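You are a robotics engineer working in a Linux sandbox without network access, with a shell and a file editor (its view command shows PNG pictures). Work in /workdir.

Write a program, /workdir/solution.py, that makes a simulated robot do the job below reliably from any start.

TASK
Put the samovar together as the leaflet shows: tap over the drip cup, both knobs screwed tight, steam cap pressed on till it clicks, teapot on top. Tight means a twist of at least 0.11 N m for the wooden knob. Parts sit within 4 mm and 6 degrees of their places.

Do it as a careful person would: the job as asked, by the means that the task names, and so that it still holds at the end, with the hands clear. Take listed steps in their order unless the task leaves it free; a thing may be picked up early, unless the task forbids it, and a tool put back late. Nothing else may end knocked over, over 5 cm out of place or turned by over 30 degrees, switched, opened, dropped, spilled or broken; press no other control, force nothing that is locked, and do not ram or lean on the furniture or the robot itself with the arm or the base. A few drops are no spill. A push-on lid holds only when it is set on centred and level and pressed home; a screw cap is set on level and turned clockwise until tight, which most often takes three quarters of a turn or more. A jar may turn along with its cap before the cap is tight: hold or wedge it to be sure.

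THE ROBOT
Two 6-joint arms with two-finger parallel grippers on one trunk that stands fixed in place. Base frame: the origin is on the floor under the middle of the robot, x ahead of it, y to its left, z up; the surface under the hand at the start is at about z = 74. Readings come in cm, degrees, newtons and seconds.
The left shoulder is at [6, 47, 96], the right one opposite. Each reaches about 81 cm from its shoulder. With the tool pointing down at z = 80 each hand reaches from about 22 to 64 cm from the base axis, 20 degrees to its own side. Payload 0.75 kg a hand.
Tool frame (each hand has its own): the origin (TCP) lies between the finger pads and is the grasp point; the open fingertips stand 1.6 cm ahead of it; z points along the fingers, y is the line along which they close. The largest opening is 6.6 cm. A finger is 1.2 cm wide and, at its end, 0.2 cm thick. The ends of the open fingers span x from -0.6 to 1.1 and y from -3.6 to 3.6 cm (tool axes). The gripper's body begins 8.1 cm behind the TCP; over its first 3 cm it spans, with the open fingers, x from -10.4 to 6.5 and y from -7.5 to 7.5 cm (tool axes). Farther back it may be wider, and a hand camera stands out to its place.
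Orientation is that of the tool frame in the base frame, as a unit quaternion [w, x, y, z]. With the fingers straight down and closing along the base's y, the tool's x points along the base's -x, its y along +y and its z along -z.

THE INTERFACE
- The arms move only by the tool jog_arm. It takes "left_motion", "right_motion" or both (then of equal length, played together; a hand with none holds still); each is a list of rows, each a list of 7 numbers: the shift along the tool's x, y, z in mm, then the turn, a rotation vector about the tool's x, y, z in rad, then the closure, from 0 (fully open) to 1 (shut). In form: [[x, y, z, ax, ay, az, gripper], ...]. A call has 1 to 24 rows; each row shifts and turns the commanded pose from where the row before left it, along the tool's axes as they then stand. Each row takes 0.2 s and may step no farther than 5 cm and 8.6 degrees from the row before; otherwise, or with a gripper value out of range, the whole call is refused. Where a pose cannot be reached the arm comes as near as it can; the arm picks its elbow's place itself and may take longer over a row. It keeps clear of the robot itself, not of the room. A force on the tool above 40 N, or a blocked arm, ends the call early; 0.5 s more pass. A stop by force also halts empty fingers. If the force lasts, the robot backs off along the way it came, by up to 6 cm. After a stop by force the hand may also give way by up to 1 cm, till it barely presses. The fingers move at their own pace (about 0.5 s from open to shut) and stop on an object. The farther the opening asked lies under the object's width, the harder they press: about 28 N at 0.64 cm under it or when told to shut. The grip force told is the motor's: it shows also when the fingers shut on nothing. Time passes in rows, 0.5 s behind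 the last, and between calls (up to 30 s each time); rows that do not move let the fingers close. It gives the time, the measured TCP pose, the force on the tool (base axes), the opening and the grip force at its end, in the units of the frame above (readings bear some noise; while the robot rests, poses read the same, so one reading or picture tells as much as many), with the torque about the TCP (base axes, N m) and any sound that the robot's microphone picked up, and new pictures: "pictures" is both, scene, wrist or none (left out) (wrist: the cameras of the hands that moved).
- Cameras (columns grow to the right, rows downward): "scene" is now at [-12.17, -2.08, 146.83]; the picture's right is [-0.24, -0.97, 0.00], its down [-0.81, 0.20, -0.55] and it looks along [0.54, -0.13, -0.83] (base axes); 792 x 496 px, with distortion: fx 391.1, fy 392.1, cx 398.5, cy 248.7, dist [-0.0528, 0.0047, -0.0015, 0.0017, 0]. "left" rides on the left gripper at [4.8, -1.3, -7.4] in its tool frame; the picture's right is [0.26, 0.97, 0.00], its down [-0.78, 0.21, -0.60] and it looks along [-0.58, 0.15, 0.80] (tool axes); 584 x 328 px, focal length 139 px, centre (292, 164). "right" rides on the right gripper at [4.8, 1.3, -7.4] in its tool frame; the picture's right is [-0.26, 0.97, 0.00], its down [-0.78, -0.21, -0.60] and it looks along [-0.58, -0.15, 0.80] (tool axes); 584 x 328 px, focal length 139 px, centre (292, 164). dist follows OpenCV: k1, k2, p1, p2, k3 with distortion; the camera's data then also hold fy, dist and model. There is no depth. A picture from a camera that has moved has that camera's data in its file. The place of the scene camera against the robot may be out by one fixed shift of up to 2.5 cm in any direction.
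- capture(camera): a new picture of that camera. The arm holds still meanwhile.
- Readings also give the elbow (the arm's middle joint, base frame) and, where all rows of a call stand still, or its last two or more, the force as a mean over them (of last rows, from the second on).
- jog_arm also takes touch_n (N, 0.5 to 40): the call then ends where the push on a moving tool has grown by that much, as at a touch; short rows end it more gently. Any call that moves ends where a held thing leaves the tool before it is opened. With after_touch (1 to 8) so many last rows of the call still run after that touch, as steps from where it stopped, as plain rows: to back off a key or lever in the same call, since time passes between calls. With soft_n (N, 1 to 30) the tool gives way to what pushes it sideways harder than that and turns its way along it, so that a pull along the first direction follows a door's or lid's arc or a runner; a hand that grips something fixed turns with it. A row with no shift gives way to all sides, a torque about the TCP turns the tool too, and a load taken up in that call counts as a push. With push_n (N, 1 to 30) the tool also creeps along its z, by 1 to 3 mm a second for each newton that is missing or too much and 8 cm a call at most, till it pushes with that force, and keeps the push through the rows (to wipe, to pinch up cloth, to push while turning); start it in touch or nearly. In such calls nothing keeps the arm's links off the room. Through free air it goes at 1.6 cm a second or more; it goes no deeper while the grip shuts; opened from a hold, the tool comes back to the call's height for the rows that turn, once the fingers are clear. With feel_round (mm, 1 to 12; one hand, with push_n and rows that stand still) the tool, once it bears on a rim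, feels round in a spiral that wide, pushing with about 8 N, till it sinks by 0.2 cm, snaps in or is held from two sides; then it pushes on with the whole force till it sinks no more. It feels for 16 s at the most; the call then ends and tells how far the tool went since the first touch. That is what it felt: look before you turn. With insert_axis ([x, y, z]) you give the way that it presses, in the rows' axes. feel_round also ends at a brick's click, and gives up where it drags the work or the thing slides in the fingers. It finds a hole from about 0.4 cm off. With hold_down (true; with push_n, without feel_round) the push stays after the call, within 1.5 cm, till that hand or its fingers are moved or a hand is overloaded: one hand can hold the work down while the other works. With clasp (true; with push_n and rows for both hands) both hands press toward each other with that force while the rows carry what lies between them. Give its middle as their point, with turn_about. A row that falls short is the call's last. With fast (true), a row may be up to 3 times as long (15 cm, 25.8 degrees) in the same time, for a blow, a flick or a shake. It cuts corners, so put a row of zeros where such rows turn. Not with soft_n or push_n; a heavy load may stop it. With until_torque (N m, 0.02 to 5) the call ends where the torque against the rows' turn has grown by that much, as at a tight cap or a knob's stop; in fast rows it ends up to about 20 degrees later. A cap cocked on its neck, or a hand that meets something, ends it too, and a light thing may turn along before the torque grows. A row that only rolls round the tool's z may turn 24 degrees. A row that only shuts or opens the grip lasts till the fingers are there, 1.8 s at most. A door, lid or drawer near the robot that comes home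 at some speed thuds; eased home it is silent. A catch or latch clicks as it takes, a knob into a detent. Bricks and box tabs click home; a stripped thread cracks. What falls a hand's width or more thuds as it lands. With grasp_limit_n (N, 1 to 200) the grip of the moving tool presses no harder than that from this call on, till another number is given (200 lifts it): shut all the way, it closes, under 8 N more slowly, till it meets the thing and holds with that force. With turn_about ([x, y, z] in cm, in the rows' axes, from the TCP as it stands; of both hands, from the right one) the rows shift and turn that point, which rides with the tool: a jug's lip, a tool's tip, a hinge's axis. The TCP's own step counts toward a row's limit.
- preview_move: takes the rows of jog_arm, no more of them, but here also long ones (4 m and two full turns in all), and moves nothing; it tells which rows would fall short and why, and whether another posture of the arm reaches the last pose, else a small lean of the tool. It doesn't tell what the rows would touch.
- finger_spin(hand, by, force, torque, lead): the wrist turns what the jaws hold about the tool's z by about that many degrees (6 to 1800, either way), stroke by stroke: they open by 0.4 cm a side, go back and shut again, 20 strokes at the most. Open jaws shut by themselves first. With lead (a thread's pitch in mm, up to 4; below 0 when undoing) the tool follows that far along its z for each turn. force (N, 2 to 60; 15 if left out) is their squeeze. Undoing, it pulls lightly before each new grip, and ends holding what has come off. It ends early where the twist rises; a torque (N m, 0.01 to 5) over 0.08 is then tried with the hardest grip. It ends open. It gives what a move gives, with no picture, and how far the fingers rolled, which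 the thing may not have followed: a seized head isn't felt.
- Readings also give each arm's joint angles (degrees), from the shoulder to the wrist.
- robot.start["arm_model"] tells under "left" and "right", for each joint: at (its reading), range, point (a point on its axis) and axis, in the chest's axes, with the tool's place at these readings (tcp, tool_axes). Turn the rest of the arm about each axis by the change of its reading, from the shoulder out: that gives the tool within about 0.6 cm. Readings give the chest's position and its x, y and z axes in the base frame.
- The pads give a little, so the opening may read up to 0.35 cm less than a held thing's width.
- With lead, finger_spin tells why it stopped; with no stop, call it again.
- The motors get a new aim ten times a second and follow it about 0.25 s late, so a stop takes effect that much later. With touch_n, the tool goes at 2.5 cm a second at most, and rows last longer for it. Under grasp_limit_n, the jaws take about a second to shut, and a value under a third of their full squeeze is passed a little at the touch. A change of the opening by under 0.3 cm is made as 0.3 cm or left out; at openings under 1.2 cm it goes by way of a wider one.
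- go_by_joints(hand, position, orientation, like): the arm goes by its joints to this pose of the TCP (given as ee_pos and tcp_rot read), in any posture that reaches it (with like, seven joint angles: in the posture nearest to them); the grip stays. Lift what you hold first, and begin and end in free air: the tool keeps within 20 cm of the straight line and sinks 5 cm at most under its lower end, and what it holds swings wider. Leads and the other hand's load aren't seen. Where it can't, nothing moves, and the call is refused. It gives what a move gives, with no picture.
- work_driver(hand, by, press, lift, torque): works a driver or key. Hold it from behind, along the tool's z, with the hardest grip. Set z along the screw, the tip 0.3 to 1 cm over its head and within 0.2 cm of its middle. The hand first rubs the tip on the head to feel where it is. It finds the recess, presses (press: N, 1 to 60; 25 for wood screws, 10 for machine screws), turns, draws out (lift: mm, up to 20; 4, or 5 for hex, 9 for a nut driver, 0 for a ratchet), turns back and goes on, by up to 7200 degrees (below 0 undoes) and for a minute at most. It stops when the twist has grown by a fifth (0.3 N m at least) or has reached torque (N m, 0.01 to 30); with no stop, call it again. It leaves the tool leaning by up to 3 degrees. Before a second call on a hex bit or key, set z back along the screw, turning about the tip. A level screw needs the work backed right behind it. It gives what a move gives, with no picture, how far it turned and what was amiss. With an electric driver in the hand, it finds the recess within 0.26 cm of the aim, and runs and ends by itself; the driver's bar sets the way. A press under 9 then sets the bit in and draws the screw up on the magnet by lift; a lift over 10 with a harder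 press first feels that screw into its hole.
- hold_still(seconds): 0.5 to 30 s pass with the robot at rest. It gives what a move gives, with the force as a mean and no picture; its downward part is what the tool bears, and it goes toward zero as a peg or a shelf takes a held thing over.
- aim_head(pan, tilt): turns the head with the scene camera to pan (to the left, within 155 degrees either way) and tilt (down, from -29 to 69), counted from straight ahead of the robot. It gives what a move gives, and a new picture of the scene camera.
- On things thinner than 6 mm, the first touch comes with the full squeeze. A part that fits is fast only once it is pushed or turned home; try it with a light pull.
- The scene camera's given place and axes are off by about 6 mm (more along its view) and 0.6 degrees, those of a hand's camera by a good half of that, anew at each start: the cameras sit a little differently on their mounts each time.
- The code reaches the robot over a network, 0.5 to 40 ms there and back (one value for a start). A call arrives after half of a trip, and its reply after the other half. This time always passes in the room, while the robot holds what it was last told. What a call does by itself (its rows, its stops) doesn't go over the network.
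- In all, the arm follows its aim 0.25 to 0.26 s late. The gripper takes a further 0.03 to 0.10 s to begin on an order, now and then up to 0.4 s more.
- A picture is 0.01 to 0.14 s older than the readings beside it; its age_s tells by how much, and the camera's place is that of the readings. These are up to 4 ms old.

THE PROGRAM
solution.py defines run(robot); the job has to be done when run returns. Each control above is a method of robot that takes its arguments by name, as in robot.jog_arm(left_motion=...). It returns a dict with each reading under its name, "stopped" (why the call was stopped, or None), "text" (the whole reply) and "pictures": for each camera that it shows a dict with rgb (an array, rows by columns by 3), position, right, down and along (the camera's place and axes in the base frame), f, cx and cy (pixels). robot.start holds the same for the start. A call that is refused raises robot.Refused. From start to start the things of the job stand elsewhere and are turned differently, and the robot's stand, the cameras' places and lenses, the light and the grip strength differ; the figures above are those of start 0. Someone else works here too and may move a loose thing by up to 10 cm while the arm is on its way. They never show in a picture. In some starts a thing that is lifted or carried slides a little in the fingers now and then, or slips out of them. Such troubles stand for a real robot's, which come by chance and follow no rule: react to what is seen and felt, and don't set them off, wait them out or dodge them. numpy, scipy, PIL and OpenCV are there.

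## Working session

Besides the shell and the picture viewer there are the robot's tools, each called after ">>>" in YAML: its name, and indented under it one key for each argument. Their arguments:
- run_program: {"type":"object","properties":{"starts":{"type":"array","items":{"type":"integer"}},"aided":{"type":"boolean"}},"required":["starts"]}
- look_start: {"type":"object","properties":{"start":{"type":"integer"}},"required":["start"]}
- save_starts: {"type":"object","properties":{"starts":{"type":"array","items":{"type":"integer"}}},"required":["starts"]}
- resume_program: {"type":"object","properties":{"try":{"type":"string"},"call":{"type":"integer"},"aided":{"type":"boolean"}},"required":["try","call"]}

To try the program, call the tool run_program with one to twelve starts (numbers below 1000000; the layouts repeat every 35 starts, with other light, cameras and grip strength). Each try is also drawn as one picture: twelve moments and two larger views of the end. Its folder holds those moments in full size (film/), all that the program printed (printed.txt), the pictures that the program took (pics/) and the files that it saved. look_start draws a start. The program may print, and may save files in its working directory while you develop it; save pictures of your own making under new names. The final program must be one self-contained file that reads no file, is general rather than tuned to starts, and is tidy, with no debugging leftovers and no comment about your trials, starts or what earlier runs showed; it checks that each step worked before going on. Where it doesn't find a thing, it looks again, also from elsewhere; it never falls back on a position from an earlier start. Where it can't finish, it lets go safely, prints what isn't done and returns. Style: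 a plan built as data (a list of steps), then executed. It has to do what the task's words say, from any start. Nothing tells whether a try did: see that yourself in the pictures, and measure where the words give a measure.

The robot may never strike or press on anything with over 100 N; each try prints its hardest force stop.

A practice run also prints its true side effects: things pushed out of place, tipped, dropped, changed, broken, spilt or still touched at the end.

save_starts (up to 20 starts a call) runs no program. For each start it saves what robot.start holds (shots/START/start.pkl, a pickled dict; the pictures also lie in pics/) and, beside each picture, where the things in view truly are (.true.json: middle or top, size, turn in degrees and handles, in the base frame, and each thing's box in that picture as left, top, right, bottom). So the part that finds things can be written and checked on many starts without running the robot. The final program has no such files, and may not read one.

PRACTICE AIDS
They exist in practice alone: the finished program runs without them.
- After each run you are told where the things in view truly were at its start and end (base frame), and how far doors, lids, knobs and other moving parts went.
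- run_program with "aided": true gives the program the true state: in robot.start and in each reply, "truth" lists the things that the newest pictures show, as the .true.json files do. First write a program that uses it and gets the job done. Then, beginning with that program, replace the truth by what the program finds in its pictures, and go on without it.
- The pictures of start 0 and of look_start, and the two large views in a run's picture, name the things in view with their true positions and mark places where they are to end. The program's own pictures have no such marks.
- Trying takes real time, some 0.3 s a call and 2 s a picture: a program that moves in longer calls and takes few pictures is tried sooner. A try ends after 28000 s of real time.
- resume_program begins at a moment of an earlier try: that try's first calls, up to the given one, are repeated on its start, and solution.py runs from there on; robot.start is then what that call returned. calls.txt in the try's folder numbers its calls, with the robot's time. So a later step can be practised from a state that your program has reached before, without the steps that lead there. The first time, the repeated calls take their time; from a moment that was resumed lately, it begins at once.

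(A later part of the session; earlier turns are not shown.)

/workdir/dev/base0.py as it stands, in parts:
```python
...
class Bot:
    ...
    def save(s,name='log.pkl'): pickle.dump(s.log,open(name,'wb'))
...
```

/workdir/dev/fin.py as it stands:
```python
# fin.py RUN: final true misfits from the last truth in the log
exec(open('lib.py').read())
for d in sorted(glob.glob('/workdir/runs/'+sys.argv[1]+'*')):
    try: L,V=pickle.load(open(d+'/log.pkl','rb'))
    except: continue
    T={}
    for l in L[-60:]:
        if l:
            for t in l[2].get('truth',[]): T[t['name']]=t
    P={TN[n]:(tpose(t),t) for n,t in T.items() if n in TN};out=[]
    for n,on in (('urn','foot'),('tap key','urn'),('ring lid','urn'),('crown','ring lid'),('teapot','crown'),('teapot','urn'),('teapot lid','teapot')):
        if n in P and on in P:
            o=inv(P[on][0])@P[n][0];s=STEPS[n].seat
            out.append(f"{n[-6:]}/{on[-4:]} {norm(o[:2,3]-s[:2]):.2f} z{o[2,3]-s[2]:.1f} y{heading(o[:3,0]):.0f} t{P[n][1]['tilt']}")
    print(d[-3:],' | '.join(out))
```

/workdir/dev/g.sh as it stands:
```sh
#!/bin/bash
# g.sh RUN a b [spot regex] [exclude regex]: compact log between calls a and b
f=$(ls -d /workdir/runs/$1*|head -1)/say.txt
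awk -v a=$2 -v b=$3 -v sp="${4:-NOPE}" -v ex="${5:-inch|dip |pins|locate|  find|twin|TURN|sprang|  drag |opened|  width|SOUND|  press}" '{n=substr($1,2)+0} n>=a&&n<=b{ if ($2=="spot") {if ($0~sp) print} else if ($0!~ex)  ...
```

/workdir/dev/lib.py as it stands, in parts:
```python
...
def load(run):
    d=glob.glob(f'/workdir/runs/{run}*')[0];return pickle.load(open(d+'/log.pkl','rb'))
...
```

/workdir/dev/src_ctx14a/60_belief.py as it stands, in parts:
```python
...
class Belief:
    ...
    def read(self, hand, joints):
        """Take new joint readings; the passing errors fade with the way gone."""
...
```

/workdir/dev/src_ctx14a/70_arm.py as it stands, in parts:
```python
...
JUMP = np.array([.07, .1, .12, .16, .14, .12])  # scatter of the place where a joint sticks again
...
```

>>> run_program:
  starts: [211,212,213,214,215,216,217,218,219,220,221,222]
  aided: true

```text
start 211: the program ran to its end; ended at 1455 s after 939 calls; force stops 0; side effects: none; picture: runs/040_start211/film.png
truly, at the start (base frame, cm): samovar foot middle [56.6, 9.0, 77.1], turned -105.0 degrees; ash pan middle [46.3, -10.1, 75.0], turned -101.0 degrees; iron grate middle [37.5, -10.1, 75.4], turned 163.0 degrees; samovar urn middle [55.9, 36.1, 82.9], turned 89.0 degrees; ring lid middle [60.8, -11.8, 75.7], turned -173.0 degrees; samovar crown middle [65.1, -36.5, 76.2], turned -162.0 degrees; small teapot middle [43.6, -43.8, 77.9], turned -88.0 degrees; small teapot lid middle [46.1, -27.1, 75.6], turned -70.0 degrees; tap key middle [39.6, 45.5, 77.1], turned -66.0 degrees; wooden knob middle [35.0, 14.5, 75.2], turned -108.0 degrees; wooden knob middle [35.7, 51.8, 75.2], turned -8.0 degrees; steam cap middle [56.1, -23.8, 75.0], turned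 -2.0 degrees; key block middle [40.0, 41.0, 75.1], turned -90.0 degrees
truly, at the end (base frame, cm): samovar foot middle [33.7, 2.9, 77.1], turned -107.0 degrees; samovar urn middle [35.7, 2.3, 88.3], turned -106.0 degrees; ring lid middle [39.1, 1.3, 93.5], turned -108.0 degrees; samovar crown middle [39.2, 1.2, 97.4], turned -104.0 degrees; small teapot middle [39.1, 1.1, 102.3], turned -106.0 degrees; small teapot lid middle [39.1, 1.1, 107.2], turned 74.0 degrees; tap key middle [27.5, 4.6, 86.7], turned -105.0 degrees; wooden knob middle [37.2, -4.6, 94.6], turned 26.0 degrees; wooden knob middle [41.0, 7.2, 94.6], turned 26.0 degrees; steam cap middle [33.6, 3.1, 93.9], turned -37.0 degrees; key block middle [40.0, 41.0, 75.1], turned -90.0 degrees
teapot: the right arm was stopped: stopped in row 5 (right hand): the held thing left the tool; the commanded pose is now the measured one
teapot lid: the right arm was stopped: stopped in row 5 (right hand): the held thing left the tool; the commanded pose is now the measured one
The samovar is put together.

start 212: the program ran to its end; ended at 1336 s after 860 calls; force stops 0; side effects: none; picture: runs/040_start212/film.png
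truly, at the start (base frame, cm): samovar foot middle [49.6, -2.6, 77.1], turned -88.0 degrees; ash pan middle [32.8, -11.9, 75.0], turned 178.0 degrees; iron grate middle [36.8, -23.7, 75.4], turned -104.0 degrees; samovar urn middle [50.0, 19.9, 82.9], turned -12.0 degrees; ring lid middle [50.8, -21.4, 75.7], turned -88.0 degrees; samovar crown middle [54.7, -38.9, 76.2], turned -33.0 degrees; small teapot middle [33.4, -41.8, 77.9], turned -105.0 degrees; small teapot lid middle [25.4, -24.1, 75.6], turned 157.0 degrees; tap key middle [29.8, 22.7, 77.1], turned 121.0 degrees; wooden knob middle [22.4, -5.9, 75.2], turned -169.0 degrees; wooden knob middle [30.1, 10.4, 75.2], turned 43.0 degrees; steam cap middle [24.3, -13.5, 75.0], turned 35.0 degrees; key block middle [30.0, 31.0, 75.1], turned -90.0 degrees
truly, at the end (base frame, cm): samovar foot middle [31.2, 0.1, 77.1], turned -88.0 degrees; ash pan middle [37.0, 0.3, 77.2], turned 30.0 degrees; iron grate middle [37.1, 0.3, 79.8], turned 168.0 degrees; samovar urn middle [33.4, 0.3, 88.3], turned -88.0 degrees; ring lid middle [36.9, 0.4, 93.5], turned -90.0 degrees; samovar crown middle [37.0, 0.5, 97.4], turned -19.0 degrees; small teapot middle [37.0, 0.7, 102.3], turned -89.0 degrees; small teapot lid middle [37.2, 0.8, 107.2], turned 69.0 degrees; tap key middle [24.9, 0.0, 86.7], turned 92.0 degrees; wooden knob middle [36.9, -5.8, 94.6], turned 88.0 degrees; wooden knob middle [36.9, 6.6, 94.6], turned -100.0 degrees; steam cap middle [31.1, 0.4, 93.9], turned -49.0 degrees; key block middle [30.0, 31.0, 75.1], turned -90.0 degrees
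The samovar is put together.

start 213: the program ran to its end; ended at 1376 s after 885 calls; force stops 0; side effects: none; picture: runs/040_start213/film.png
truly, at the start (base frame, cm): samovar foot middle [46.6, -2.3, 77.1], turned -112.0 degrees; ash pan middle [39.5, -17.6, 75.0], turned -112.0 degrees; iron grate middle [36.6, -27.4, 75.4], turned 103.0 degrees; samovar urn middle [60.1, 28.1, 82.9], turned -149.0 degrees; ring lid middle [54.3, -26.5, 75.7], turned 95.0 degrees; samovar crown middle [53.2, -44.4, 76.2], turned -100.0 degrees; small teapot middle [38.5, -47.0, 77.9], turned -74.0 degrees; small teapot lid middle [27.2, -16.3, 75.6], turned 125.0 degrees; tap key middle [36.4, 11.7, 77.1], turned -43.0 degrees; wooden knob middle [33.6, 21.5, 75.2], turned 122.0 degrees; wooden knob middle [28.7, 18.6, 75.2], turned 63.0 degrees; steam cap middle [29.6, -4.7, 75.0], turned -16.0 degrees; key block middle [30.0, 31.0, 75.1], turned -90.0 degrees
truly, at the end (base frame, cm): samovar foot middle [31.6, -1.0, 77.1], turned -84.0 degrees; ash pan middle [37.5, -0.3, 77.2], turned 44.0 degrees; iron grate middle [37.3, -0.4, 79.8], turned 4.0 degrees; samovar urn middle [33.7, -0.7, 88.3], turned -86.0 degrees; ring lid middle [37.4, -0.5, 93.5], turned -86.0 degrees; samovar crown middle [37.4, -0.5, 97.4], turned 22.0 degrees; small teapot middle [37.4, -0.3, 102.3], turned -85.0 degrees; small teapot lid middle [37.4, -0.1, 107.2], turned 40.0 degrees; tap key middle [25.3, -1.2, 86.7], turned -86.0 degrees; wooden knob middle [36.9, 5.7, 94.6], turned 156.0 degrees; wooden knob middle [37.9, -6.7, 94.6], turned 113.0 degrees; steam cap middle [31.6, -1.0, 93.9], turned -177.0 degrees; key block middle [30.0, 31.0, 75.1],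 turned -90.0 degrees
The samovar is put together.

start 214: the program ran to its end; ended at 1412 s after 903 calls; force stops 0; side effects: none; picture: runs/040_start214/film.png
truly, at the start (base frame, cm): samovar foot middle [58.5, 12.5, 77.1], turned -77.0 degrees; ash pan middle [36.0, 0.6, 75.0], turned 161.0 degrees; iron grate middle [28.3, -15.7, 75.4], turned -56.0 degrees; samovar urn middle [53.6, 38.7, 82.9], turned -173.0 degrees; ring lid middle [51.8, -7.0, 75.7], turned 99.0 degrees; samovar crown middle [51.5, -24.5, 76.2], turned 113.0 degrees; small teapot middle [35.4, -31.7, 77.9], turned 117.0 degrees; small teapot lid middle [47.8, -44.4, 75.6], turned 104.0 degrees; tap key middle [32.9, 48.4, 77.1], turned 40.0 degrees; wooden knob middle [30.9, 22.3, 75.2], turned -166.0 degrees; wooden knob middle [27.7, 14.8, 75.2], turned -142.0 degrees; steam cap middle [40.8, 18.9, 75.0], turned 122.0 degrees; key block middle [30.0, 41.0, 75.1], turned -90.0 degrees
truly, at the end (base frame, cm): samovar foot middle [26.6, 0.7, 77.1], turned -32.0 degrees; samovar urn middle [27.8, 2.6, 88.3], turned -31.0 degrees; ring lid middle [29.6, 5.9, 93.5], turned -31.0 degrees; samovar crown middle [29.7, 5.7, 97.4], turned 63.0 degrees; small teapot middle [29.7, 5.7, 102.3], turned -33.0 degrees; small teapot lid middle [29.8, 5.8, 107.2], turned -78.0 degrees; tap key middle [23.4, -4.6, 86.7], turned -33.0 degrees; wooden knob middle [24.3, 9.1, 94.6], turned 101.0 degrees; wooden knob middle [34.8, 2.6, 94.6], turned -56.0 degrees; steam cap middle [26.5, 0.9, 93.9], turned -180.0 degrees; key block middle [30.0, 41.0, 75.1], turned -90.0 degrees
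The samovar is put together.

start 215: the program ran to its end; ended at 1607 s after 1031 calls; force stops 0; side effects: none; picture: runs/040_start215/film.png
truly, at the start (base frame, cm): samovar foot middle [46.5, 1.3, 77.1], turned -85.0 degrees; ash pan middle [26.0, -23.1, 75.0], turned 78.0 degrees; iron grate middle [37.3, -23.8, 75.4], turned -71.0 degrees; samovar urn middle [69.0, 26.7, 82.9], turned 148.0 degrees; ring lid middle [55.6, -19.4, 75.7], turned -99.0 degrees; samovar crown middle [52.2, -39.5, 76.2], turned -47.0 degrees; small teapot middle [36.1, -41.7, 77.9], turned -131.0 degrees; small teapot lid middle [28.4, -3.5, 75.6], turned -112.0 degrees; tap key middle [39.4, 15.4, 77.1], turned -49.0 degrees; wooden knob middle [31.7, 13.0, 75.2], turned -119.0 degrees; wooden knob middle [25.8, -12.1, 75.2], turned -147.0 degrees; steam cap middle [25.5, 24.1, 75.0], turned 178.0 degrees; key block middle [30.0, 36.0, 75.1], turned -90.0 degrees
truly, at the end (base frame, cm): samovar foot middle [31.8, -1.0, 77.1], turned -86.0 degrees; samovar urn middle [34.0, -0.9, 88.3], turned -88.0 degrees; ring lid middle [37.7, -0.9, 93.5], turned -87.0 degrees; samovar crown middle [37.6, -0.8, 97.4], turned 77.0 degrees; small teapot middle [37.9, -0.9, 102.3], turned -88.0 degrees; small teapot lid middle [38.0, -0.9, 107.2], turned -32.0 degrees; tap key middle [25.5, -1.2, 86.7], turned -83.0 degrees; wooden knob middle [37.3, 5.3, 94.6], turned -91.0 degrees; wooden knob middle [38.0, -7.1, 94.6], turned 84.0 degrees; steam cap middle [31.9, -1.2, 93.9], turned -14.0 degrees; key block middle [30.0, 36.0, 75.1], turned -90.0 degrees
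urn: the urn does not show where it was
tap key: the fingers missed the tap key
The samovar is put together.

start 216: the program ran to its end; ended at 1389 s after 914 calls; force stops 0; side effects: none; picture: runs/040_start216/film.png
truly, at the start (base frame, cm): samovar foot middle [49.4, 4.0, 77.1], turned -103.0 degrees; ash pan middle [38.9, -8.9, 75.0], turned 88.0 degrees; iron grate middle [40.8, -18.3, 75.4], turned -151.0 degrees; samovar urn middle [58.8, 33.2, 82.9], turned 123.0 degrees; ring lid middle [60.4, -18.4, 75.7], turned -103.0 degrees; samovar crown middle [62.2, -36.6, 76.2], turned -98.0 degrees; small teapot middle [47.0, -47.4, 77.9], turned -55.0 degrees; small teapot lid middle [37.8, -29.5, 75.6], turned 24.0 degrees; tap key middle [31.2, 5.4, 77.1], turned 154.0 degrees; wooden knob middle [32.9, 0.4, 75.2], turned 20.0 degrees; wooden knob middle [35.1, 25.1, 75.2], turned -35.0 degrees; steam cap middle [32.2, -14.3, 75.0], turned -27.0 degrees; key block middle [35.0, 36.0, 75.1], turned -90.0 degrees
truly, at the end (base frame, cm): samovar foot middle [32.3, 3.0, 77.1], turned -102.0 degrees; samovar urn middle [34.4, 2.5, 88.3], turned -102.0 degrees; ring lid middle [38.1, 1.6, 93.5], turned -102.0 degrees; samovar crown middle [38.1, 1.6, 97.4], turned -80.0 degrees; small teapot middle [38.1, 1.6, 102.3], turned -102.0 degrees; small teapot lid middle [38.0, 1.6, 107.2], turned 164.0 degrees; tap key middle [26.2, 4.3, 86.7], turned 78.0 degrees; wooden knob middle [36.8, -4.5, 94.6], turned -73.0 degrees; wooden knob middle [39.3, 7.6, 94.6], turned -93.0 degrees; steam cap middle [32.4, 2.7, 93.9], turned -97.0 degrees; key block middle [35.0, 36.0, 75.1], turned -90.0 degrees
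The samovar is put together.

start 217: the program ran to its end; ended at 1319 s after 851 calls; force stops 0; side effects: none; picture: runs/040_start217/film.png
truly, at the start (base frame, cm): samovar foot middle [41.2, 2.4, 77.1], turned -82.0 degrees; ash pan middle [62.0, 2.9, 75.0], turned 79.0 degrees; iron grate middle [36.2, -19.1, 75.4], turned 154.0 degrees; samovar urn middle [50.9, 27.4, 82.9], turned -176.0 degrees; ring lid middle [52.4, -17.2, 75.7], turned -104.0 degrees; samovar crown middle [51.2, -36.5, 76.2], turned -123.0 degrees; small teapot middle [36.3, -41.7, 77.9], turned 112.0 degrees; small teapot lid middle [30.5, -28.4, 75.6], turned 5.0 degrees; tap key middle [42.5, 46.3, 77.1], turned -52.0 degrees; wooden knob middle [28.2, 26.7, 75.2], turned 52.0 degrees; wooden knob middle [33.8, -10.9, 75.2], turned 12.0 degrees; steam cap middle [29.9, 21.0, 75.0], turned 130.0 degrees; key block middle [30.0, 36.0, 75.1], turned -90.0 degrees
truly, at the end (base frame, cm): samovar foot middle [30.8, 0.9, 77.1], turned -81.0 degrees; ash pan middle [36.5, 1.8, 77.2], turned 42.0 degrees; iron grate middle [36.8, 1.9, 79.8], turned -78.0 degrees; samovar urn middle [32.8, 1.2, 88.3], turned -81.0 degrees; ring lid middle [36.5, 1.7, 93.5], turned -80.0 degrees; samovar crown middle [36.5, 1.9, 97.4], turned 7.0 degrees; small teapot middle [36.5, 1.9, 102.3], turned -81.0 degrees; small teapot lid middle [36.5, 2.0, 107.2], turned -76.0 degrees; tap key middle [24.5, -0.1, 86.7], turned -81.0 degrees; wooden knob middle [35.4, 7.8, 94.6], turned -103.0 degrees; wooden knob middle [37.6, -4.4, 94.6], turned -94.0 degrees; steam cap middle [30.8, 0.7, 93.9], turned -145.0 degrees; key block middle [30.0, 36.0, 75.1], turned -90.0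 degrees
The samovar is put together.

start 218: the program ran to its end; ended at 1770 s after 1077 calls; force stops 0; side effects: none; picture: runs/040_start218/film.png
truly, at the start (base frame, cm): samovar foot middle [64.0, 14.4, 77.1], turned 123.0 degrees; ash pan middle [38.7, -34.0, 75.0], turned 58.0 degrees; iron grate middle [43.0, 3.8, 75.4], turned 151.0 degrees; samovar urn middle [69.0, 45.3, 82.9], turned -163.0 degrees; ring lid middle [67.5, -12.2, 75.7], turned 94.0 degrees; samovar crown middle [61.7, -38.5, 76.2], turned 4.0 degrees; small teapot middle [48.7, -38.9, 77.9], turned -90.0 degrees; small teapot lid middle [43.9, -11.9, 75.6], turned 16.0 degrees; tap key middle [49.6, 50.0, 77.1], turned -4.0 degrees; wooden knob middle [32.9, -12.7, 75.2], turned -60.0 degrees; wooden knob middle [42.4, 28.3, 75.2], turned 92.0 degrees; steam cap middle [40.2, -4.5, 75.0], turned 54.0 degrees; key block middle [40.0, 41.0, 75.1], turned -90.0 degrees
truly, at the end (base frame, cm): samovar foot middle [44.8, 14.0, 77.1], turned 108.0 degrees; samovar urn middle [42.7, 13.3, 88.3], turned 110.0 degrees; ring lid middle [39.2, 12.1, 93.5], turned 111.0 degrees; samovar crown middle [39.3, 12.1, 97.4], turned -4.0 degrees; small teapot middle [39.5, 12.1, 102.3], turned 108.0 degrees; small teapot lid middle [39.5, 12.2, 107.2], turned -42.0 degrees; wooden knob middle [41.4, 6.3, 94.6], turned 163.0 degrees; wooden knob middle [37.0, 17.9, 94.6], turned 82.0 degrees; steam cap middle [44.6, 14.2, 93.9], turned -150.0 degrees; key block middle [40.0, 41.0, 75.1], turned -90.0 degrees
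foot: the right arm was stopped: stopped in row 16 (right hand): the held thing left the tool; the commanded pose is now the measured one
foot: lost sight of teapot
ash pan: the left arm was stopped: stopped in row 9 (left hand): the held thing left the tool; the commanded pose is now the measured one
The samovar is put together.

start 219: the program ran to its end; ended at 1401 s after 899 calls; force stops 0; side effects: none; picture: runs/040_start219/film.png
truly, at the start (base frame, cm): samovar foot middle [57.5, 12.1, 77.1], turned -89.0 degrees; ash pan middle [40.0, -26.8, 75.0], turned -159.0 degrees; iron grate middle [39.5, -13.5, 75.4], turned -15.0 degrees; samovar urn middle [59.3, 36.2, 82.9], turned 104.0 degrees; ring lid middle [59.9, -11.6, 75.7], turned -167.0 degrees; samovar crown middle [57.3, -29.5, 76.2], turned -125.0 degrees; small teapot middle [37.0, -36.5, 77.9], turned 179.0 degrees; small teapot lid middle [36.6, -3.2, 75.6], turned 154.0 degrees; tap key middle [34.5, 31.7, 77.1], turned -30.0 degrees; wooden knob middle [40.8, 19.5, 75.2], turned 20.0 degrees; wooden knob middle [38.4, 54.3, 75.2], turned 77.0 degrees; steam cap middle [29.5, -9.5, 75.0], turned 27.0 degrees; key block middle [35.0, 41.0, 75.1], turned -90.0 degrees
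truly, at the end (base frame, cm): samovar foot middle [31.3, 1.5, 77.1], turned -89.0 degrees; samovar urn middle [33.5, 1.4, 88.3], turned -89.0 degrees; ring lid middle [37.4, 1.5, 93.5], turned -89.0 degrees; samovar crown middle [37.2, 1.5, 97.4], turned -139.0 degrees; small teapot middle [37.2, 1.6, 102.3], turned -89.0 degrees; small teapot lid middle [37.2, 1.5, 107.2], turned 9.0 degrees; tap key middle [25.0, 1.3, 86.7], turned -90.0 degrees; wooden knob middle [37.5, -4.7, 94.6], turned 101.0 degrees; wooden knob middle [37.3, 7.7, 94.6], turned 47.0 degrees; steam cap middle [31.6, 1.4, 93.9], turned 165.0 degrees; key block middle [35.0, 41.0, 75.1], turned -90.0 degrees
The samovar is put together.

start 220: the program ran to its end; ended at 461 s after 268 calls; force stops 12, the hardest at 48 N; side effects: none; picture: runs/040_start220/film.png
truly, at the start (base frame, cm): samovar foot middle [46.8, 6.3, 77.1], turned -96.0 degrees; ash pan middle [26.1, -5.5, 75.0], turned 49.0 degrees; iron grate middle [35.8, -12.2, 75.4], turned 115.0 degrees; samovar urn middle [53.6, 34.1, 82.9], turned -76.0 degrees; ring lid middle [51.6, -13.8, 75.7], turned -91.0 degrees; samovar crown middle [54.7, -31.4, 76.2], turned 55.0 degrees; small teapot middle [32.6, -37.3, 77.9], turned 156.0 degrees; small teapot lid middle [29.7, -21.5, 75.6], turned -82.0 degrees; tap key middle [32.7, 48.9, 77.1], turned -77.0 degrees; wooden knob middle [30.6, 21.9, 75.2], turned -173.0 degrees; wooden knob middle [26.9, 8.8, 75.2], turned -147.0 degrees; steam cap middle [27.4, -13.4, 75.0], turned 129.0 degrees; key block middle [30.0, 41.0, 75.1], turned -90.0 degrees
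truly, at the end (base frame, cm): samovar foot middle [35.6, 3.4, 77.1], turned -95.0 degrees; ash pan middle [41.3, 2.9, 77.2], turned -45.0 degrees; iron grate middle [35.8, -12.2, 75.4], turned 115.0 degrees; samovar urn middle [53.6, 34.1, 82.9], turned -76.0 degrees; ring lid middle [51.6, -13.8, 75.7], turned -91.0 degrees; samovar crown middle [54.7, -31.4, 76.2], turned 55.0 degrees; small teapot middle [32.6, -37.3, 77.9], turned 156.0 degrees; small teapot lid middle [29.7, -21.5, 75.6], turned -82.0 degrees; tap key middle [32.7, 48.9, 77.1], turned -77.0 degrees; wooden knob middle [45.6, 50.5, 75.8], turned 82.0 degrees; wooden knob middle [44.4, -34.8, 75.8], turned -28.0 degrees; steam cap middle [27.4, -13.4, 75.0], turned 129.0 degrees; key block middle [30.0, 41.0, 75.1], turned -90.0 degrees
t has moved
ash pan: the right arm was stopped: stopped in row 7 (right hand): the force on the tool passed its limit at 48 N (the readings are from after the stop); the commanded pose is now the measured one
ash pan: the right arm was stopped: stopped in row 6 (right hand): the force on the tool passed its limit at 44 N (the readings are from after the stop); the commanded pose is now the measured one
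ash pan: the right arm was stopped: stopped in row 6 (right hand): the force on the tool passed its limit at 44 N (the readings are from after the stop); the commanded pose is now the measured one
ash pan: the right arm was stopped: stopped in row 7 (right hand): the force on the tool passed its limit at 40 N (the readings are from after the stop); the commanded pose is now the measured one
ash pan: the right arm was stopped: stopped in row 7 (right hand): the force on the tool passed its limit at 40 N (the readings are from after the stop); the commanded pose is now the measured one
ash pan: the right arm was stopped: stopped in row 7 (right hand): the force on the tool passed its limit at 42 N (the readings are from after the stop); the commanded pose is now the measured one
ash pan: the right arm was stopped: stopped in row 7 (right hand): the force on the tool passed its limit at 42 N (the readings are from after the stop); the commanded pose is now the measured one
ash pan: the right arm was stopped: stopped in row 7 (right hand): the force on the tool passed its limit at 40 N (the readings are from after the stop); the commanded pose is now the measured one
ash pan: the right arm was stopped: stopped in row 7 (right hand): the force on the tool passed its limit at 42 N (the readings are from after the stop); the commanded pose is now the measured one
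withdrawing: the right arm was stopped: stopped in row 7 (right hand): the force on the tool passed its limit at 40 N (the readings are from after the stop); the commanded pose is now the measured one
withdrawing: the right arm was stopped: stopped in row 7 (right hand): the force on the tool passed its limit at 41 N (the readings are from after the stop); the commanded pose is now the measured one
withdrawing: the right arm was stopped: stopped in row 7 (right hand): the force on the tool passed its limit at 42 N (the readings are from after the stop); the commanded pose is now the measured one
Not done: ash pan, grate, urn, tap key, ring lid, first knob, second knob, steam cap, crown, teapot, teapot lid

start 221: the program ran to its end; ended at 1407 s after 873 calls; force stops 0; side effects: none; picture: runs/040_start221/film.png
truly, at the start (base frame, cm): samovar foot middle [43.1, -4.0, 77.1], turned -90.0 degrees; ash pan middle [60.7, 1.1, 75.0], turned -16.0 degrees; iron grate middle [36.1, -17.9, 75.4], turned 61.0 degrees; samovar urn middle [54.8, 29.7, 82.9], turned 114.0 degrees; ring lid middle [51.8, -24.7, 75.7], turned 12.0 degrees; samovar crown middle [52.0, -42.1, 76.2], turned -165.0 degrees; small teapot middle [37.5, -52.6, 77.9], turned -65.0 degrees; small teapot lid middle [35.1, -36.6, 75.6], turned -37.0 degrees; tap key middle [30.2, 43.2, 77.1], turned 80.0 degrees; wooden knob middle [30.7, 16.2, 75.2], turned -51.0 degrees; wooden knob middle [25.9, -10.2, 75.2], turned 145.0 degrees; steam cap middle [51.5, 6.6, 75.0], turned 15.0 degrees; key block middle [30.0, 31.0, 75.1], turned -90.0 degrees
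truly, at the end (base frame, cm): samovar foot middle [31.3, 0.1, 77.1], turned -90.0 degrees; samovar urn middle [33.4, 0.2, 88.3], turned -93.0 degrees; ring lid middle [37.1, 0.2, 93.5], turned -92.0 degrees; samovar crown middle [37.1, 0.1, 97.4], turned 165.0 degrees; small teapot middle [37.1, 0.1, 102.3], turned -91.0 degrees; small teapot lid middle [37.1, 0.2, 107.2], turned 160.0 degrees; tap key middle [25.0, 0.6, 86.7], turned 87.0 degrees; wooden knob middle [37.3, 6.4, 94.6], turned -113.0 degrees; wooden knob middle [36.9, -6.0, 94.6], turned 74.0 degrees; steam cap middle [31.3, 0.4, 93.9], turned 87.0 degrees; key block middle [30.0, 31.0, 75.1], turned -90.0 degrees
grate: the grate has moved
grate: the right arm was stopped: stopped in row 16 (right hand): the held thing left the tool; the commanded pose is now the measured one
The samovar is put together.

start 222: the program ran to its end; ended at 1459 s after 980 calls; force stops 0; side effects: none; picture: runs/040_start222/film.png
truly, at the start (base frame, cm): samovar foot middle [45.8, 1.9, 77.1], turned -92.0 degrees; ash pan middle [34.9, -13.5, 75.0], turned 84.0 degrees; iron grate middle [34.4, -28.1, 75.4], turned -99.0 degrees; samovar urn middle [62.9, 28.2, 82.9], turned 143.0 degrees; ring lid middle [50.4, -16.1, 75.7], turned -99.0 degrees; samovar crown middle [53.1, -37.7, 76.2], turned -84.0 degrees; small teapot middle [31.9, -45.6, 77.9], turned -49.0 degrees; small teapot lid middle [25.6, -30.7, 75.6], turned -103.0 degrees; tap key middle [23.8, 40.9, 77.1], turned -166.0 degrees; wooden knob middle [27.4, 11.5, 75.2], turned -160.0 degrees; wooden knob middle [41.5, 35.3, 75.2], turned 56.0 degrees; steam cap middle [32.6, 12.2, 75.0], turned -70.0 degrees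; key block middle [30.0, 36.0, 75.1], turned -90.0 degrees
truly, at the end (base frame, cm): samovar foot middle [31.2, 5.8, 77.1], turned -107.0 degrees; samovar urn middle [33.3, 5.3, 88.3], turned -108.0 degrees; ring lid middle [36.7, 4.2, 93.5], turned -108.0 degrees; samovar crown middle [36.8, 4.1, 97.4], turned -112.0 degrees; small teapot middle [36.8, 3.9, 102.3], turned -109.0 degrees; small teapot lid middle [36.8, 3.8, 107.2], turned 118.0 degrees; tap key middle [25.3, 7.9, 86.7], turned -108.0 degrees; wooden knob middle [34.8, -1.7, 94.6], turned 26.0 degrees; wooden knob middle [38.6, 10.1, 94.6], turned -167.0 degrees; steam cap middle [31.2, 6.0, 93.9], turned 92.0 degrees; key block middle [30.0, 36.0, 75.1], turned -90.0 degrees
The samovar is put together.
```

```bash
cd /workdir/dev; python3 fin.py 040 | cut -c1-230; grep -n -E "STEP|LEG|SLIDE|TROUBLE|VANISH|UNCONF" ../runs/040_start220/say.txt | head -30 | cut -c1-170; grep -c "JUMP REFUSED" ../runs/040_start*/say.txt | tr '\n' ' '
```

```text
211 urn/foot 0.08 z-0.0 y1 t0 | ap key/urn 0.08 z0.0 y1 t0 | ng lid/urn 0.26 z0.0 y-2 t0 | crown/ lid 0.14 z-0.0 y4 t0 | teapot/rown 0.10 z0.0 y-2 t0 | teapot/urn 0.26 z15.8 y-0 t0 | ot lid/apot 0.04 z-0.1 y180 t0
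212 urn/foot 0.16 z-0.0 y0 t0 | ap key/urn 0.06 z0.0 y180 t0 | ng lid/urn 0.30 z0.0 y-2 t0 | crown/ lid 0.14 z-0.0 y71 t0 | teapot/rown 0.24 z0.0 y-70 t0 | teapot/urn 0.37 z15.8 y-1 t0 | ot lid/apot 0.21 z-0.1 y158 t0
213 urn/foot 0.06 z0.0 y-2 t0 | ap key/urn 0.09 z-0.0 y-0 t0 | ng lid/urn 0.11 z-0.0 y-0 t0 | crown/ lid 0.00 z-0.0 y108 t0 | teapot/rown 0.24 z0.0 y-107 t0 | teapot/urn 0.20 z15.8 y1 t0 | ot lid/apot 0.16 z-0.1 y125 t0
214 urn/foot 0.16 z0.0 y1 t0 | ap key/urn 0.06 z-0.0 y-2 t0 | ng lid/urn 0.16 z-0.0 y-0 t0 | crown/ lid 0.22 z-0.0 y94 t0 | teapot/rown 0.05 z0.0 y-96 t0 | teapot/urn 0.16 z15.8 y-2 t0 | ot lid/apot 0.16 z-0.1 y-45 t0
215 urn/foot 0.21 z-0.0 y-2 t0 | ap key/urn 0.06 z0.0 y5 t0 | ng lid/urn 0.16 z0.0 y1 t0 | crown/ lid 0.14 z-0.0 y164 t0 | teapot/rown 0.30 z0.0 y-165 t0 | teapot/urn 0.13 z15.8 y0 t0 | ot lid/apot 0.11 z-0.1 y56 t0
216 urn/foot 0.08 z-0.0 y-0 t0 | ap key/urn 0.08 z0.0 y180 t0 | ng lid/urn 0.11 z0.0 y-0 t0 | crown/ lid 0.00 z-0.0 y22 t0 | teapot/rown 0.05 z0.0 y-22 t0 | teapot/urn 0.07 z15.8 y-0 t0 | ot lid/apot 0.12 z-0.1 y-94 t0
217 urn/foot 0.08 z-0.0 y0 t0 | ap key/urn 0.05 z0.0 y0 t0 | ng lid/urn 0.11 z0.0 y1 t0 | crown/ lid 0.20 z-0.0 y87 t0 | teapot/rown 0.05 z0.0 y-88 t0 | teapot/urn 0.16 z15.8 y0 t0 | ot lid/apot 0.06 z-0.1 y5 t0
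218 urn/foot 0.19 z-0.0 y2 t0 | ap key/urn 0.11 z0.0 y179 t0 | ng lid/urn 0.12 z0.0 y1 t0 | crown/ lid 0.10 z-0.0 y-115 t0 | teapot/rown 0.22 z0.0 y112 t0 | teapot/urn 0.39 z15.8 y-2 t0 | ot lid/apot 0.14 z-0.1 y-150 t0
219 urn/foot 0.17 z-0.0 y-0 t0 | ap key/urn 0.07 z0.0 y-1 t0 | ng lid/urn 0.11 z0.0 y-0 t0 | crown/ lid 0.20 z-0.0 y-50 t0 | teapot/rown 0.14 z0.0 y50 t0 | teapot/urn 0.20 z15.8 y-0 t0 | ot lid/apot 0.14 z-0.1 y98 t0
220 urn/foot 35.81 z-5.4 y19 t0 | ap key/urn 21.10 z-4.2 y-1 t0 | ng lid/urn 49.15 z-12.4 y-15 t0 | crown/ lid 17.87 z-3.4 y146 t0 | teapot/rown 22.84 z-3.2 y101 t0 | teapot/urn 76.42 z-3.2 y-128 t0 | ot lid/apot 16.09 z-7.3 y122 
221 urn/foot 0.10 z-0.0 y-3 t0 | ap key/urn 0.06 z0.0 y180 t0 | ng lid/urn 0.22 z0.0 y1 t0 | crown/ lid 0.10 z-0.0 y-103 t0 | teapot/rown 0.05 z0.0 y104 t0 | teapot/urn 0.17 z15.8 y2 t0 | ot lid/apot 0.06 z-0.1 y-109 t0
222 urn/foot 0.09 z-0.0 y-1 t0 | ap key/urn 0.04 z0.0 y-0 t0 | ng lid/urn 0.23 z0.0 y-0 t0 | crown/ lid 0.14 z-0.0 y-4 t0 | teapot/rown 0.16 z0.0 y3 t0 | teapot/urn 0.21 z15.8 y-1 t0 | ot lid/apot 0.14 z-0.1 y-133 t0
3:[3] STEP foot t 4.5
89:[17] LEG first knob right cost 13.1 False [29. 10. 75.] -> [ 43. -35.  75.] yaw -171 lean 92 tilt 15
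126:[45] LEG first knob right cost 7.1 False [ 44. -34.  75.] -> [ 45. -35.  74.] yaw 147 lean 0 tilt 45
173:[73] LEG second knob left cost 12.3 False [32. 22. 75.] -> [43. 53. 75.] yaw -78 lean 92 tilt 2
201:[103] LEG second knob left cost 6.9 False [43. 53. 75.] -> [45. 51. 74.] yaw -113 lean 0 tilt 45
235:[131] SLIDE foot left cost 0.3 True [53.    6.01 74.  ] yaw -95 -> [37.  2. 74.] yaw -95 tilt 20
266:[154] STEP ash pan t 274.6
267:[154] LEG ash pan right cost 1.7 True [26. -5. 74.] -> [37.  2. 76.] yaw -125 lean 0 tilt 8
272:[161] VANISHED foot
290:[174] TROUBLE the foot has moved
297:[179] TROUBLE the right arm was stopped: stopped in row 7 (right hand): the force on the tool passed its limit at 48 N (the readings are from after the stop); the com
308:[187] TROUBLE the right arm was stopped: stopped in row 6 (right hand): the force on the tool passed its limit at 44 N (the readings are from after the stop); the com
319:[195] TROUBLE the right arm was stopped: stopped in row 6 (right hand): the force on the tool passed its limit at 44 N (the readings are from after the stop); the com
330:[202] TROUBLE the right arm was stopped: stopped in row 7 (right hand): the force on the tool passed its limit at 40 N (the readings are from after the stop); the com
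333:[205] TROUBLE the right arm was stopped: stopped in row 7 (right hand): the force on the tool passed its limit at 40 N (the readings are from after the stop); the com
344:[212] TROUBLE the right arm was stopped: stopped in row 7 (right hand): the force on the tool passed its limit at 42 N (the readings are from after the stop); the com
355:[219] TROUBLE the right arm was stopped: stopped in row 7 (right hand): the force on the tool passed its limit at 42 N (the readings are from after the stop); the com
366:[226] TROUBLE the right arm was stopped: stopped in row 7 (right hand): the force on the tool passed its limit at 40 N (the readings are from after the stop); the com
377:[233] TROUBLE the right arm was stopped: stopped in row 7 (right hand): the force on the tool passed its limit at 42 N (the readings are from after the stop); the com
../runs/040_start211/say.txt:1 ../runs/040_start212/say.txt:4 ../runs/040_start213/say.txt:3 ../runs/040_start214/say.txt:1 ../runs/040_start215/say.txt:2 ../runs/040_start216/say.txt:1 ../runs/040_start217/say.txt:1 ../runs/040_start218/say.txt:0 ../runs/040_start219/say.txt:2 ../runs/040_start220/say.txt:0 ../runs/040_start221/say.txt:0 ../runs/040_start222/say.txt:1 
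```

```bash
cd /workdir/dev; ./g.sh 040_start220 150 190 "foot|ash pan"
```

```text
[154] spot foot ok d18 sh0.70 n150/150 sur0.3 [0.26 0.04 -0.02] [0. -0.3 0.1] tf [-0.32 -0.2 0.02] yaw -1 tilt 0
[154] turn urn True 0.5
[154] turn ring lid False -0.1
[154] dragged [0.02 -0.27 -0. 0.06 -0.1 -0.33] T c [30.8, 2.0, 77.1] tilt 0 yaw -96.0 be [0.35 0.34 -0.01]
[154] STEP ash pan t 274.6
[154] LEG ash pan right cost 1.7 True [26. -5. 74.] -> [37. 2. 76.] yaw -125 lean 0 tilt 8
[161] spot foot BAD d17 sh0.06 n89/93 sur6.3 [0.04 0.65 0.65] [1.1 -0. -0.4] tf [4.42 0.51 -0.64] yaw 1 tilt 0
[161] spot ash pan ok d15 sh0.71 n94/93 sur0.8 [0.16 -0.17 0.06] [-0.2 -0.1 -0.] tf [-0.46 0.03 -0.06] yaw 49 tilt 0
[161] VANISHED foot
[163] spot ash pan ok d12 sh0.57 n77/77 sur0.1 [0.03 -0.03 -0.] [0. -0.1 -0.] tf [-0.38 -0.13 0.01] yaw 49 tilt 0
[166] pick ash pan right miss [-0.05 -0.01 -0.05 0. 0. 0.] [60.34 40.81 87.3 7.6 58.47 -125.67] T c [26.1, -5.5, 75.0] tilt 0 yaw 49.0 be [0.36 0.15 -0.]
[171] spot ash pan ok d10 sh0.51 n36/34 sur0.5 [-0.01 -0.06 -0.05] [0.4 -0.1 0.] tf [-0.3 -0.19 0.1] yaw 49 tilt 0
[171] in hand [-0.07 0.01 0.1 0.56 -0.03 -0.11] T c [26.2, -5.5, 78.1] tilt 0 yaw 49.0 be [0.31 0.25 -0.1]
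[171] safe way True
[174] spot ash pan BAD d10 sh0.40 n38/35 sur0.4 [-0.06 -0.03 0.04] [-0. -0.3 -0.] tf [-0.3 -0.33 0.03] yaw 49 tilt 1
[174] turn ring lid True -0.2
[174] spot ash pan BAD d10 sh0.44 n38/35 sur0.3 [-0.02 -0.05 -0.24] [-1.3 1.1 -0.] tf [-0.42 -0.2 0.25] yaw 49 tilt 1
[174] TROUBLE the foot has moved
[176] safe way True
[178] spot ash pan BAD d10 sh0.35 n34/35 sur1.2 [0.04 0.06 0.3] [0.6 -0.1 0.] tf [-0.44 -0.56 0.18] yaw 48 tilt 4
[178] turn ring lid True 0.9
[178] spot ash pan BAD d10 sh0.36 n34/35 sur0.3 [0.03 0.06 0.34] [1. -0.1 0.] tf [-0.44 -0.54 0.12] yaw 48 tilt 4
[179] STOPPED jog_arm stopped in row 7 (right hand): the force on the tool passed its limit at 48 N (the readings are from after the stop); the commanded pose is now the measu
[179] TROUBLE the right arm was stopped: stopped in row 7 (right hand): the force on the tool passed its limit at 48 N (the readings are from after the stop); the commanded po
[181] safe way True
[184] spot ash pan BAD d10 sh0.35 n34/35 sur0.9 [0.03 0.09 0.28] [0.4 -0. 0.] tf [-0.5 -0.6 0.26] yaw 46 tilt 5
[184] turn ring lid True 0.9
[184] spot ash pan BAD d10 sh0.35 n33/35 sur0.3 [0.03 0.09 0.29] [0.5 0. 0.] tf [-0.5 -0.63 0.22] yaw 46 tilt 5
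[186] spot ash pan BAD d10 sh0.37 n46/35 sur6.4 [-0.13 -0.48 -0.32] [1.7 -0.8 -0.1] tf [-0.35 -0.04 0.69] yaw 45 tilt 13
[186] turn ring lid True 0.8
[186] spot ash pan BAD d10 sh0.35 n46/35 sur3.2 [-0.12 -0.49 -0.39] [1. -0.8 -0.1] tf [-0.34 -0.04 0.76] yaw 45 tilt 13
[187] STOPPED jog_arm stopped in row 6 (right hand): the force on the tool passed its limit at 44 N (the readings are from after the stop); the commanded pose is now the measu
[187] TROUBLE the right arm was stopped: stopped in row 6 (right hand): the force on the tool passed its limit at 44 N (the readings are from after the stop); the commanded po
[189] safe way True
```

```bash
cd /workdir/dev; sed -n 266,296p ../runs/040_start220/say.txt | cut -c1-150 | grep -v inch; cat src/77_finder.py | sed -n 60,154p; python3 - <<'E'
exec(open('lib.py').read())
L,V=load('040_start220')
from PIL import Image
ims=[L[i-1][2]['pictures']['right']['rgb'] for i in (161,174)]
Image.fromarray(np.vstack(ims).astype(np.uint8)).save('/workdir/v.png')
E
```

```text
[154] STEP ash pan t 274.6
[154] LEG ash pan right cost 1.7 True [26. -5. 74.] -> [37.  2. 76.] yaw -125 lean 0 tilt 8
[161]     spot foot        BAD d17 sh0.06 n89/93 sur6.3 [0.04 0.65 0.65] [ 1.1 -0.  -0.4] true-fit [ 4.42  0.51 -0.64] yaw 1 tilt 0
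[161]     spot ash pan     ok  d15 sh0.71 n94/93 sur0.8 [ 0.16 -0.17  0.06] [-0.2 -0.1 -0. ] true-fit [-0.46  0.03 -0.06] yaw 49 tilt 0
[161]     spot teapot lid  ok  d20 sh0.59 n20/20 sur0.5 [-0.04 -0.06  0.12] [-0.1  0.1 -0.1] true-fit [-0.54 -0.21 -0.22] yaw -82 tilt 0
[161]     spot steam cap   ok  d16 sh0.72 n51/51 sur0.3 [0.06 0.04 0.06] [ 0.1 -0.2 -0. ] true-fit [-0.5  -0.23 -0.11] yaw 129 tilt 0
[161] VANISHED foot
[161]    find foot
[161]     locate 0.21 0.08 [29.97 -1.23 74.01]
[163]     spot ash pan     ok  d12 sh0.57 n77/77 sur0.1 [ 0.03 -0.03 -0.  ] [ 0.  -0.1 -0. ] true-fit [-0.38 -0.13  0.01] yaw 49 tilt 0
[163]     spot steam cap   ok  d13 sh0.79 n51/51 sur0.5 [0.03 0.04 0.08] [ 0.4 -0.2 -0. ] true-fit [-0.49 -0.24 -0.12] yaw 129 tilt 0
[166]   pick ash pan right miss [-0.05 -0.01 -0.05  0.    0.    0.  ] [  60.34   40.81   87.3     7.6    58.47 -125.67] TRUE z [74.0, 76.0] c [26.1, -
[168]   width 1.05
[171]     spot ash pan     ok  d10 sh0.51 n36/34 sur0.5 [-0.01 -0.06 -0.05] [ 0.4 -0.1  0. ] true-fit [-0.3  -0.19  0.1 ] yaw 49 tilt 0
[171]     spot teapot lid  ok  d19 sh0.59 n19/19 sur0.2 [-0.03 -0.04  0.06] [-0.   0.1 -0. ] true-fit [-0.54 -0.23 -0.16] yaw -82 tilt 0
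[171]     spot steam cap   ok  d14 sh0.75 n50/50 sur0.5 [0.05 0.06 0.11] [ 0.2 -0.2 -0. ] true-fit [-0.51 -0.26 -0.15] yaw 129 tilt 0
[171]   in hand [-0.07  0.01  0.1   0.56 -0.03 -0.11] TRUE z [77.0, 79.1] c [26.2, -5.5, 78.1] tilt 0 yaw 49.0 belief-err [ 0.31  0.25 -0.1 ]
[171]   safe way True
[174]     spot ash pan     BAD d10 sh0.40 n38/35 sur0.4 [-0.06 -0.03  0.04] [-0.  -0.3 -0. ] true-fit [-0.3  -0.33  0.03] yaw 49 tilt 1
[174]     turn ring lid True -0.2
[174]     spot ring lid    ok  d28 sh0.84 n316/310 sur0.4 [-0.06  0.15 -0.11] [ 0.1 -0.1  0.2] true-fit [-0.45 -0.69  0.11] yaw -1 tilt 0
[174]     spot ash pan     BAD d10 sh0.44 n38/35 sur0.3 [-0.02 -0.05 -0.24] [-1.3  1.1 -0. ] true-fit [-0.42 -0.2   0.25] yaw 49 tilt 1
[174] TROUBLE the foot has moved
[176]   safe way True
[178]     spot ash pan     BAD d10 sh0.35 n34/35 sur1.2 [0.04 0.06 0.3 ] [ 0.6 -0.1  0. ] true-fit [-0.44 -0.56  0.18] yaw 48 tilt 4
[178]     turn ring lid True 0.9
[178]     spot ring lid    ok  d21 sh0.77 n70/69 sur0.1 [ 0.03  0.01 -0.06] [ 0.  -0.   0.1] true-fit [-0.53 -0.55  0.06] yaw -1 tilt 0
[178]     spot ash pan     BAD d10 sh0.36 n34/35 sur0.3 [0.03 0.06 0.34] [ 1.  -0.1  0. ] true-fit [-0.44 -0.54  0.12] yaw 48 tilt 4
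[179] STOPPED jog_arm stopped in row 7 (right hand): the force on the tool passed its limit at 48 N (the readings are from after the stop); the comman
    for layer, margin in zip(layers, (-.1, .15, .8 + part.shape.radius / 15)):
        for hull in hulls(picture, part.shape, pose, margin):
            cv2.fillConvexPoly(layer, hull, 1)
    left, top, width, height = cv2.boundingRect(layers[2])
    box = np.s_[top:top + height, left:left + width]
    inside, edge, near, free = (image[box] > 0 for image in (*layers, picture.free))
    own, other = masks[part.tone][box], ~masks['table'][box]
    if (inside & free).sum() < .55 * inside.sum() + 5 or not (near & ~edge & free).any():
        return -1.
    return (.6 * own + .4 * other)[inside & free].mean() - (.6 * own + .6 * other)[near & ~edge & free].mean() - .3 * (~free[inside]).mean()


def candidates(picture, masks, part, rest, middle, span):
    """Poses on the table within span of middle at which a part would show in its own colour."""
    shape, centre = part.shape, apply(rest, part.shape.height / 2 * Z[None])
    pitch = np.clip(shape.radius / 5, .4, 1)
    places = np.mgrid[-span:span:pitch, -span:span:pitch, :1].reshape(3, -1).T + [*middle, 0]
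    places = places[(places[:, 0] > PLATFORM_FRONT - 2) & (places[:, 0] < 85) & (abs(places[:, 1]) < 65)]
    fill = cv2.blur(((.7 * masks[part.tone] + .3 * ~masks['table']) * masks['stretch']).astype(np.float32), (3, 3))
    core = centre * Z + np.vstack([np.eye(3), -np.eye(3)]) * min(shape.radius / 2, 4)
    places = places[values_at(fill, picture, core + places[:, None]).mean(1) > .3]
    period = 360 / len(part.turns) if lean(rest) < 1 else 360
    yaws = np.arange(0, period if period > 15 and shape is not LID else 1, min(80 / shape.radius, 22.5))
    poses = np.concatenate([placed_at(places + yaw * Z, shift(-centre[0, :2], 0) @ rest) for yaw in yaws])
    points = shape_balls(shape)[:, :3]
    merits = values_at(fill, picture, apply(poses, points[::len(points) // 50 + 1])).mean(1)
    middles, chosen = np.tile(places, (len(yaws), 1)), []
    for _ in range(6):
        if merits.max(initial=0) > .35:
            near = np.flatnonzero(norm(middles - middles[merits.argmax()], axis=1) < shape.radius + 1)
            near = near[np.argsort(-merits[near])]
            best_by_yaw = np.unique(near // len(places), return_index=True)[1]
            chosen += list(poses[np.union1d(near[:30:3], near[best_by_yaw * (lean(rest) > 45)])])
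            merits[near] = 0
    return sorted(chosen, key=lambda pose: -likeness(picture, masks, part, pose))


def swung(shape, pose, yaw):
    """A pose turned about the vertical through the middle of the shape's axis."""
    middle = pose[:3, 3] + pose[:3, 2] * shape.height / 2
    return shift(middle) @ turn(Z, yaw) @ shift(-middle) @ pose


def evidence(share, seen):
    """What a fit's marks say for it; those that are missing speak against it."""
    return seen * (share - .4)


def locate(picture, masks, part, rests, middle, span):
    """A part's pose on the table as fitted, and as it rests exactly; None where it doesn't show plainly."""
    def fit(start):
        pose, _, share, seen = refine(picture, part.shape, start, start, spread(1, .1, 1.5, 12))
        return likeness(picture, masks, part, pose), share, seen, pose

    found = []
    for rest in rests:
        fits = [fit(pose) for pose in candidates(picture, masks, part, rest, middle, span)[:8 if lean(rest) > 45 else 4]]
        alike, share, _, pose = max(fits, key=lambda fit: fit[0] + fit[1], default=(-1, 0, 0, None))
        if alike + share > .5 and (part.turns != ANY_TURN or lean(pose) > 45):
            if part.shape is LID:
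                fits = [fit(best_turn(picture, lid_pins(), pose, 180)[0])]
            else:
                fits += [fit(swung(part.shape, pose, yaw)) for yaw in np.arange(0, 360, 15 if part.shape.radius > 6 else 30)]
            most = max(fit[2] for fit in fits)
            alike, share, _, pose = max(fits, key=lambda fit: fit[0] + evidence(*fit[1:3]) / most)
        if alike + share > PLAIN:
            found.append((alike + share, pose, placed_at(np.array([[*pose[:2, 3], heading((pose @ inv(rest))[:3, 0])]]), rest)[0]))
        say('    locate', f'{alike:.2f} {share:.2f}', None if pose is None else pose[:3, 3])  #dev
    return max(found, key=lambda fit: fit[0])[1:] if found else None


def vanished(picture, masks, shape, pose):
    """Whether bare table shows where a thing should be."""
    inside = np.zeros_like(picture.free)
    for hull in hulls(picture, shape, pose, -.1):
        cv2.fillConvexPoly(inside, hull, 1)
    shown = inside & picture.free > 0
    return shown.sum() > .3 * inside.sum() + 10 and masks['table'][shown].mean() > .65


def table_points(picture, masks, reach):
    """Places at which a picture shows the table, up to reach times as far from the camera as that is high."""
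    rows, columns = np.nonzero(cv2.erode((masks['table'] & masks['stretch']).astype(np.uint8), np.ones((5, 5)))[::3, ::3])
    points = picture.on_level(np.c_[np.r_[columns, 0], np.r_[rows, 0]] * 3, TABLE)[:-1]
    return points[norm(points - picture.pose[:3, 3], axis=1) < reach * (picture.pose[2, 3] - TABLE), :2]


def locate_leaflet(picture, masks):
    """The leaflet's pose, from the line on which its white face meets the table; None if there is none."""
    poses = placed_at(np.mgrid[55:95., -50:51:2, -135:-44:3].reshape(3, -1).T, shift(0, 0, TABLE))
    along = np.linspace(-20, 20, 14)
    face = apply(poses, np.array([(x, -9.65 + .45 * z, z) for x in along for z in (.5, 3)]))
    front = apply(poses, np.array([(x, -10.6, 0) for x in along] + [(x, -9, 0) for x in (-24, -22.5, 22.5, 24)]))
    merits = values_at(masks['white'], picture, face).mean(1) + values_at(masks['table'], picture, front).mean(1)
    return poses[merits.argmax()] if merits.max() > 1.3 else None
```

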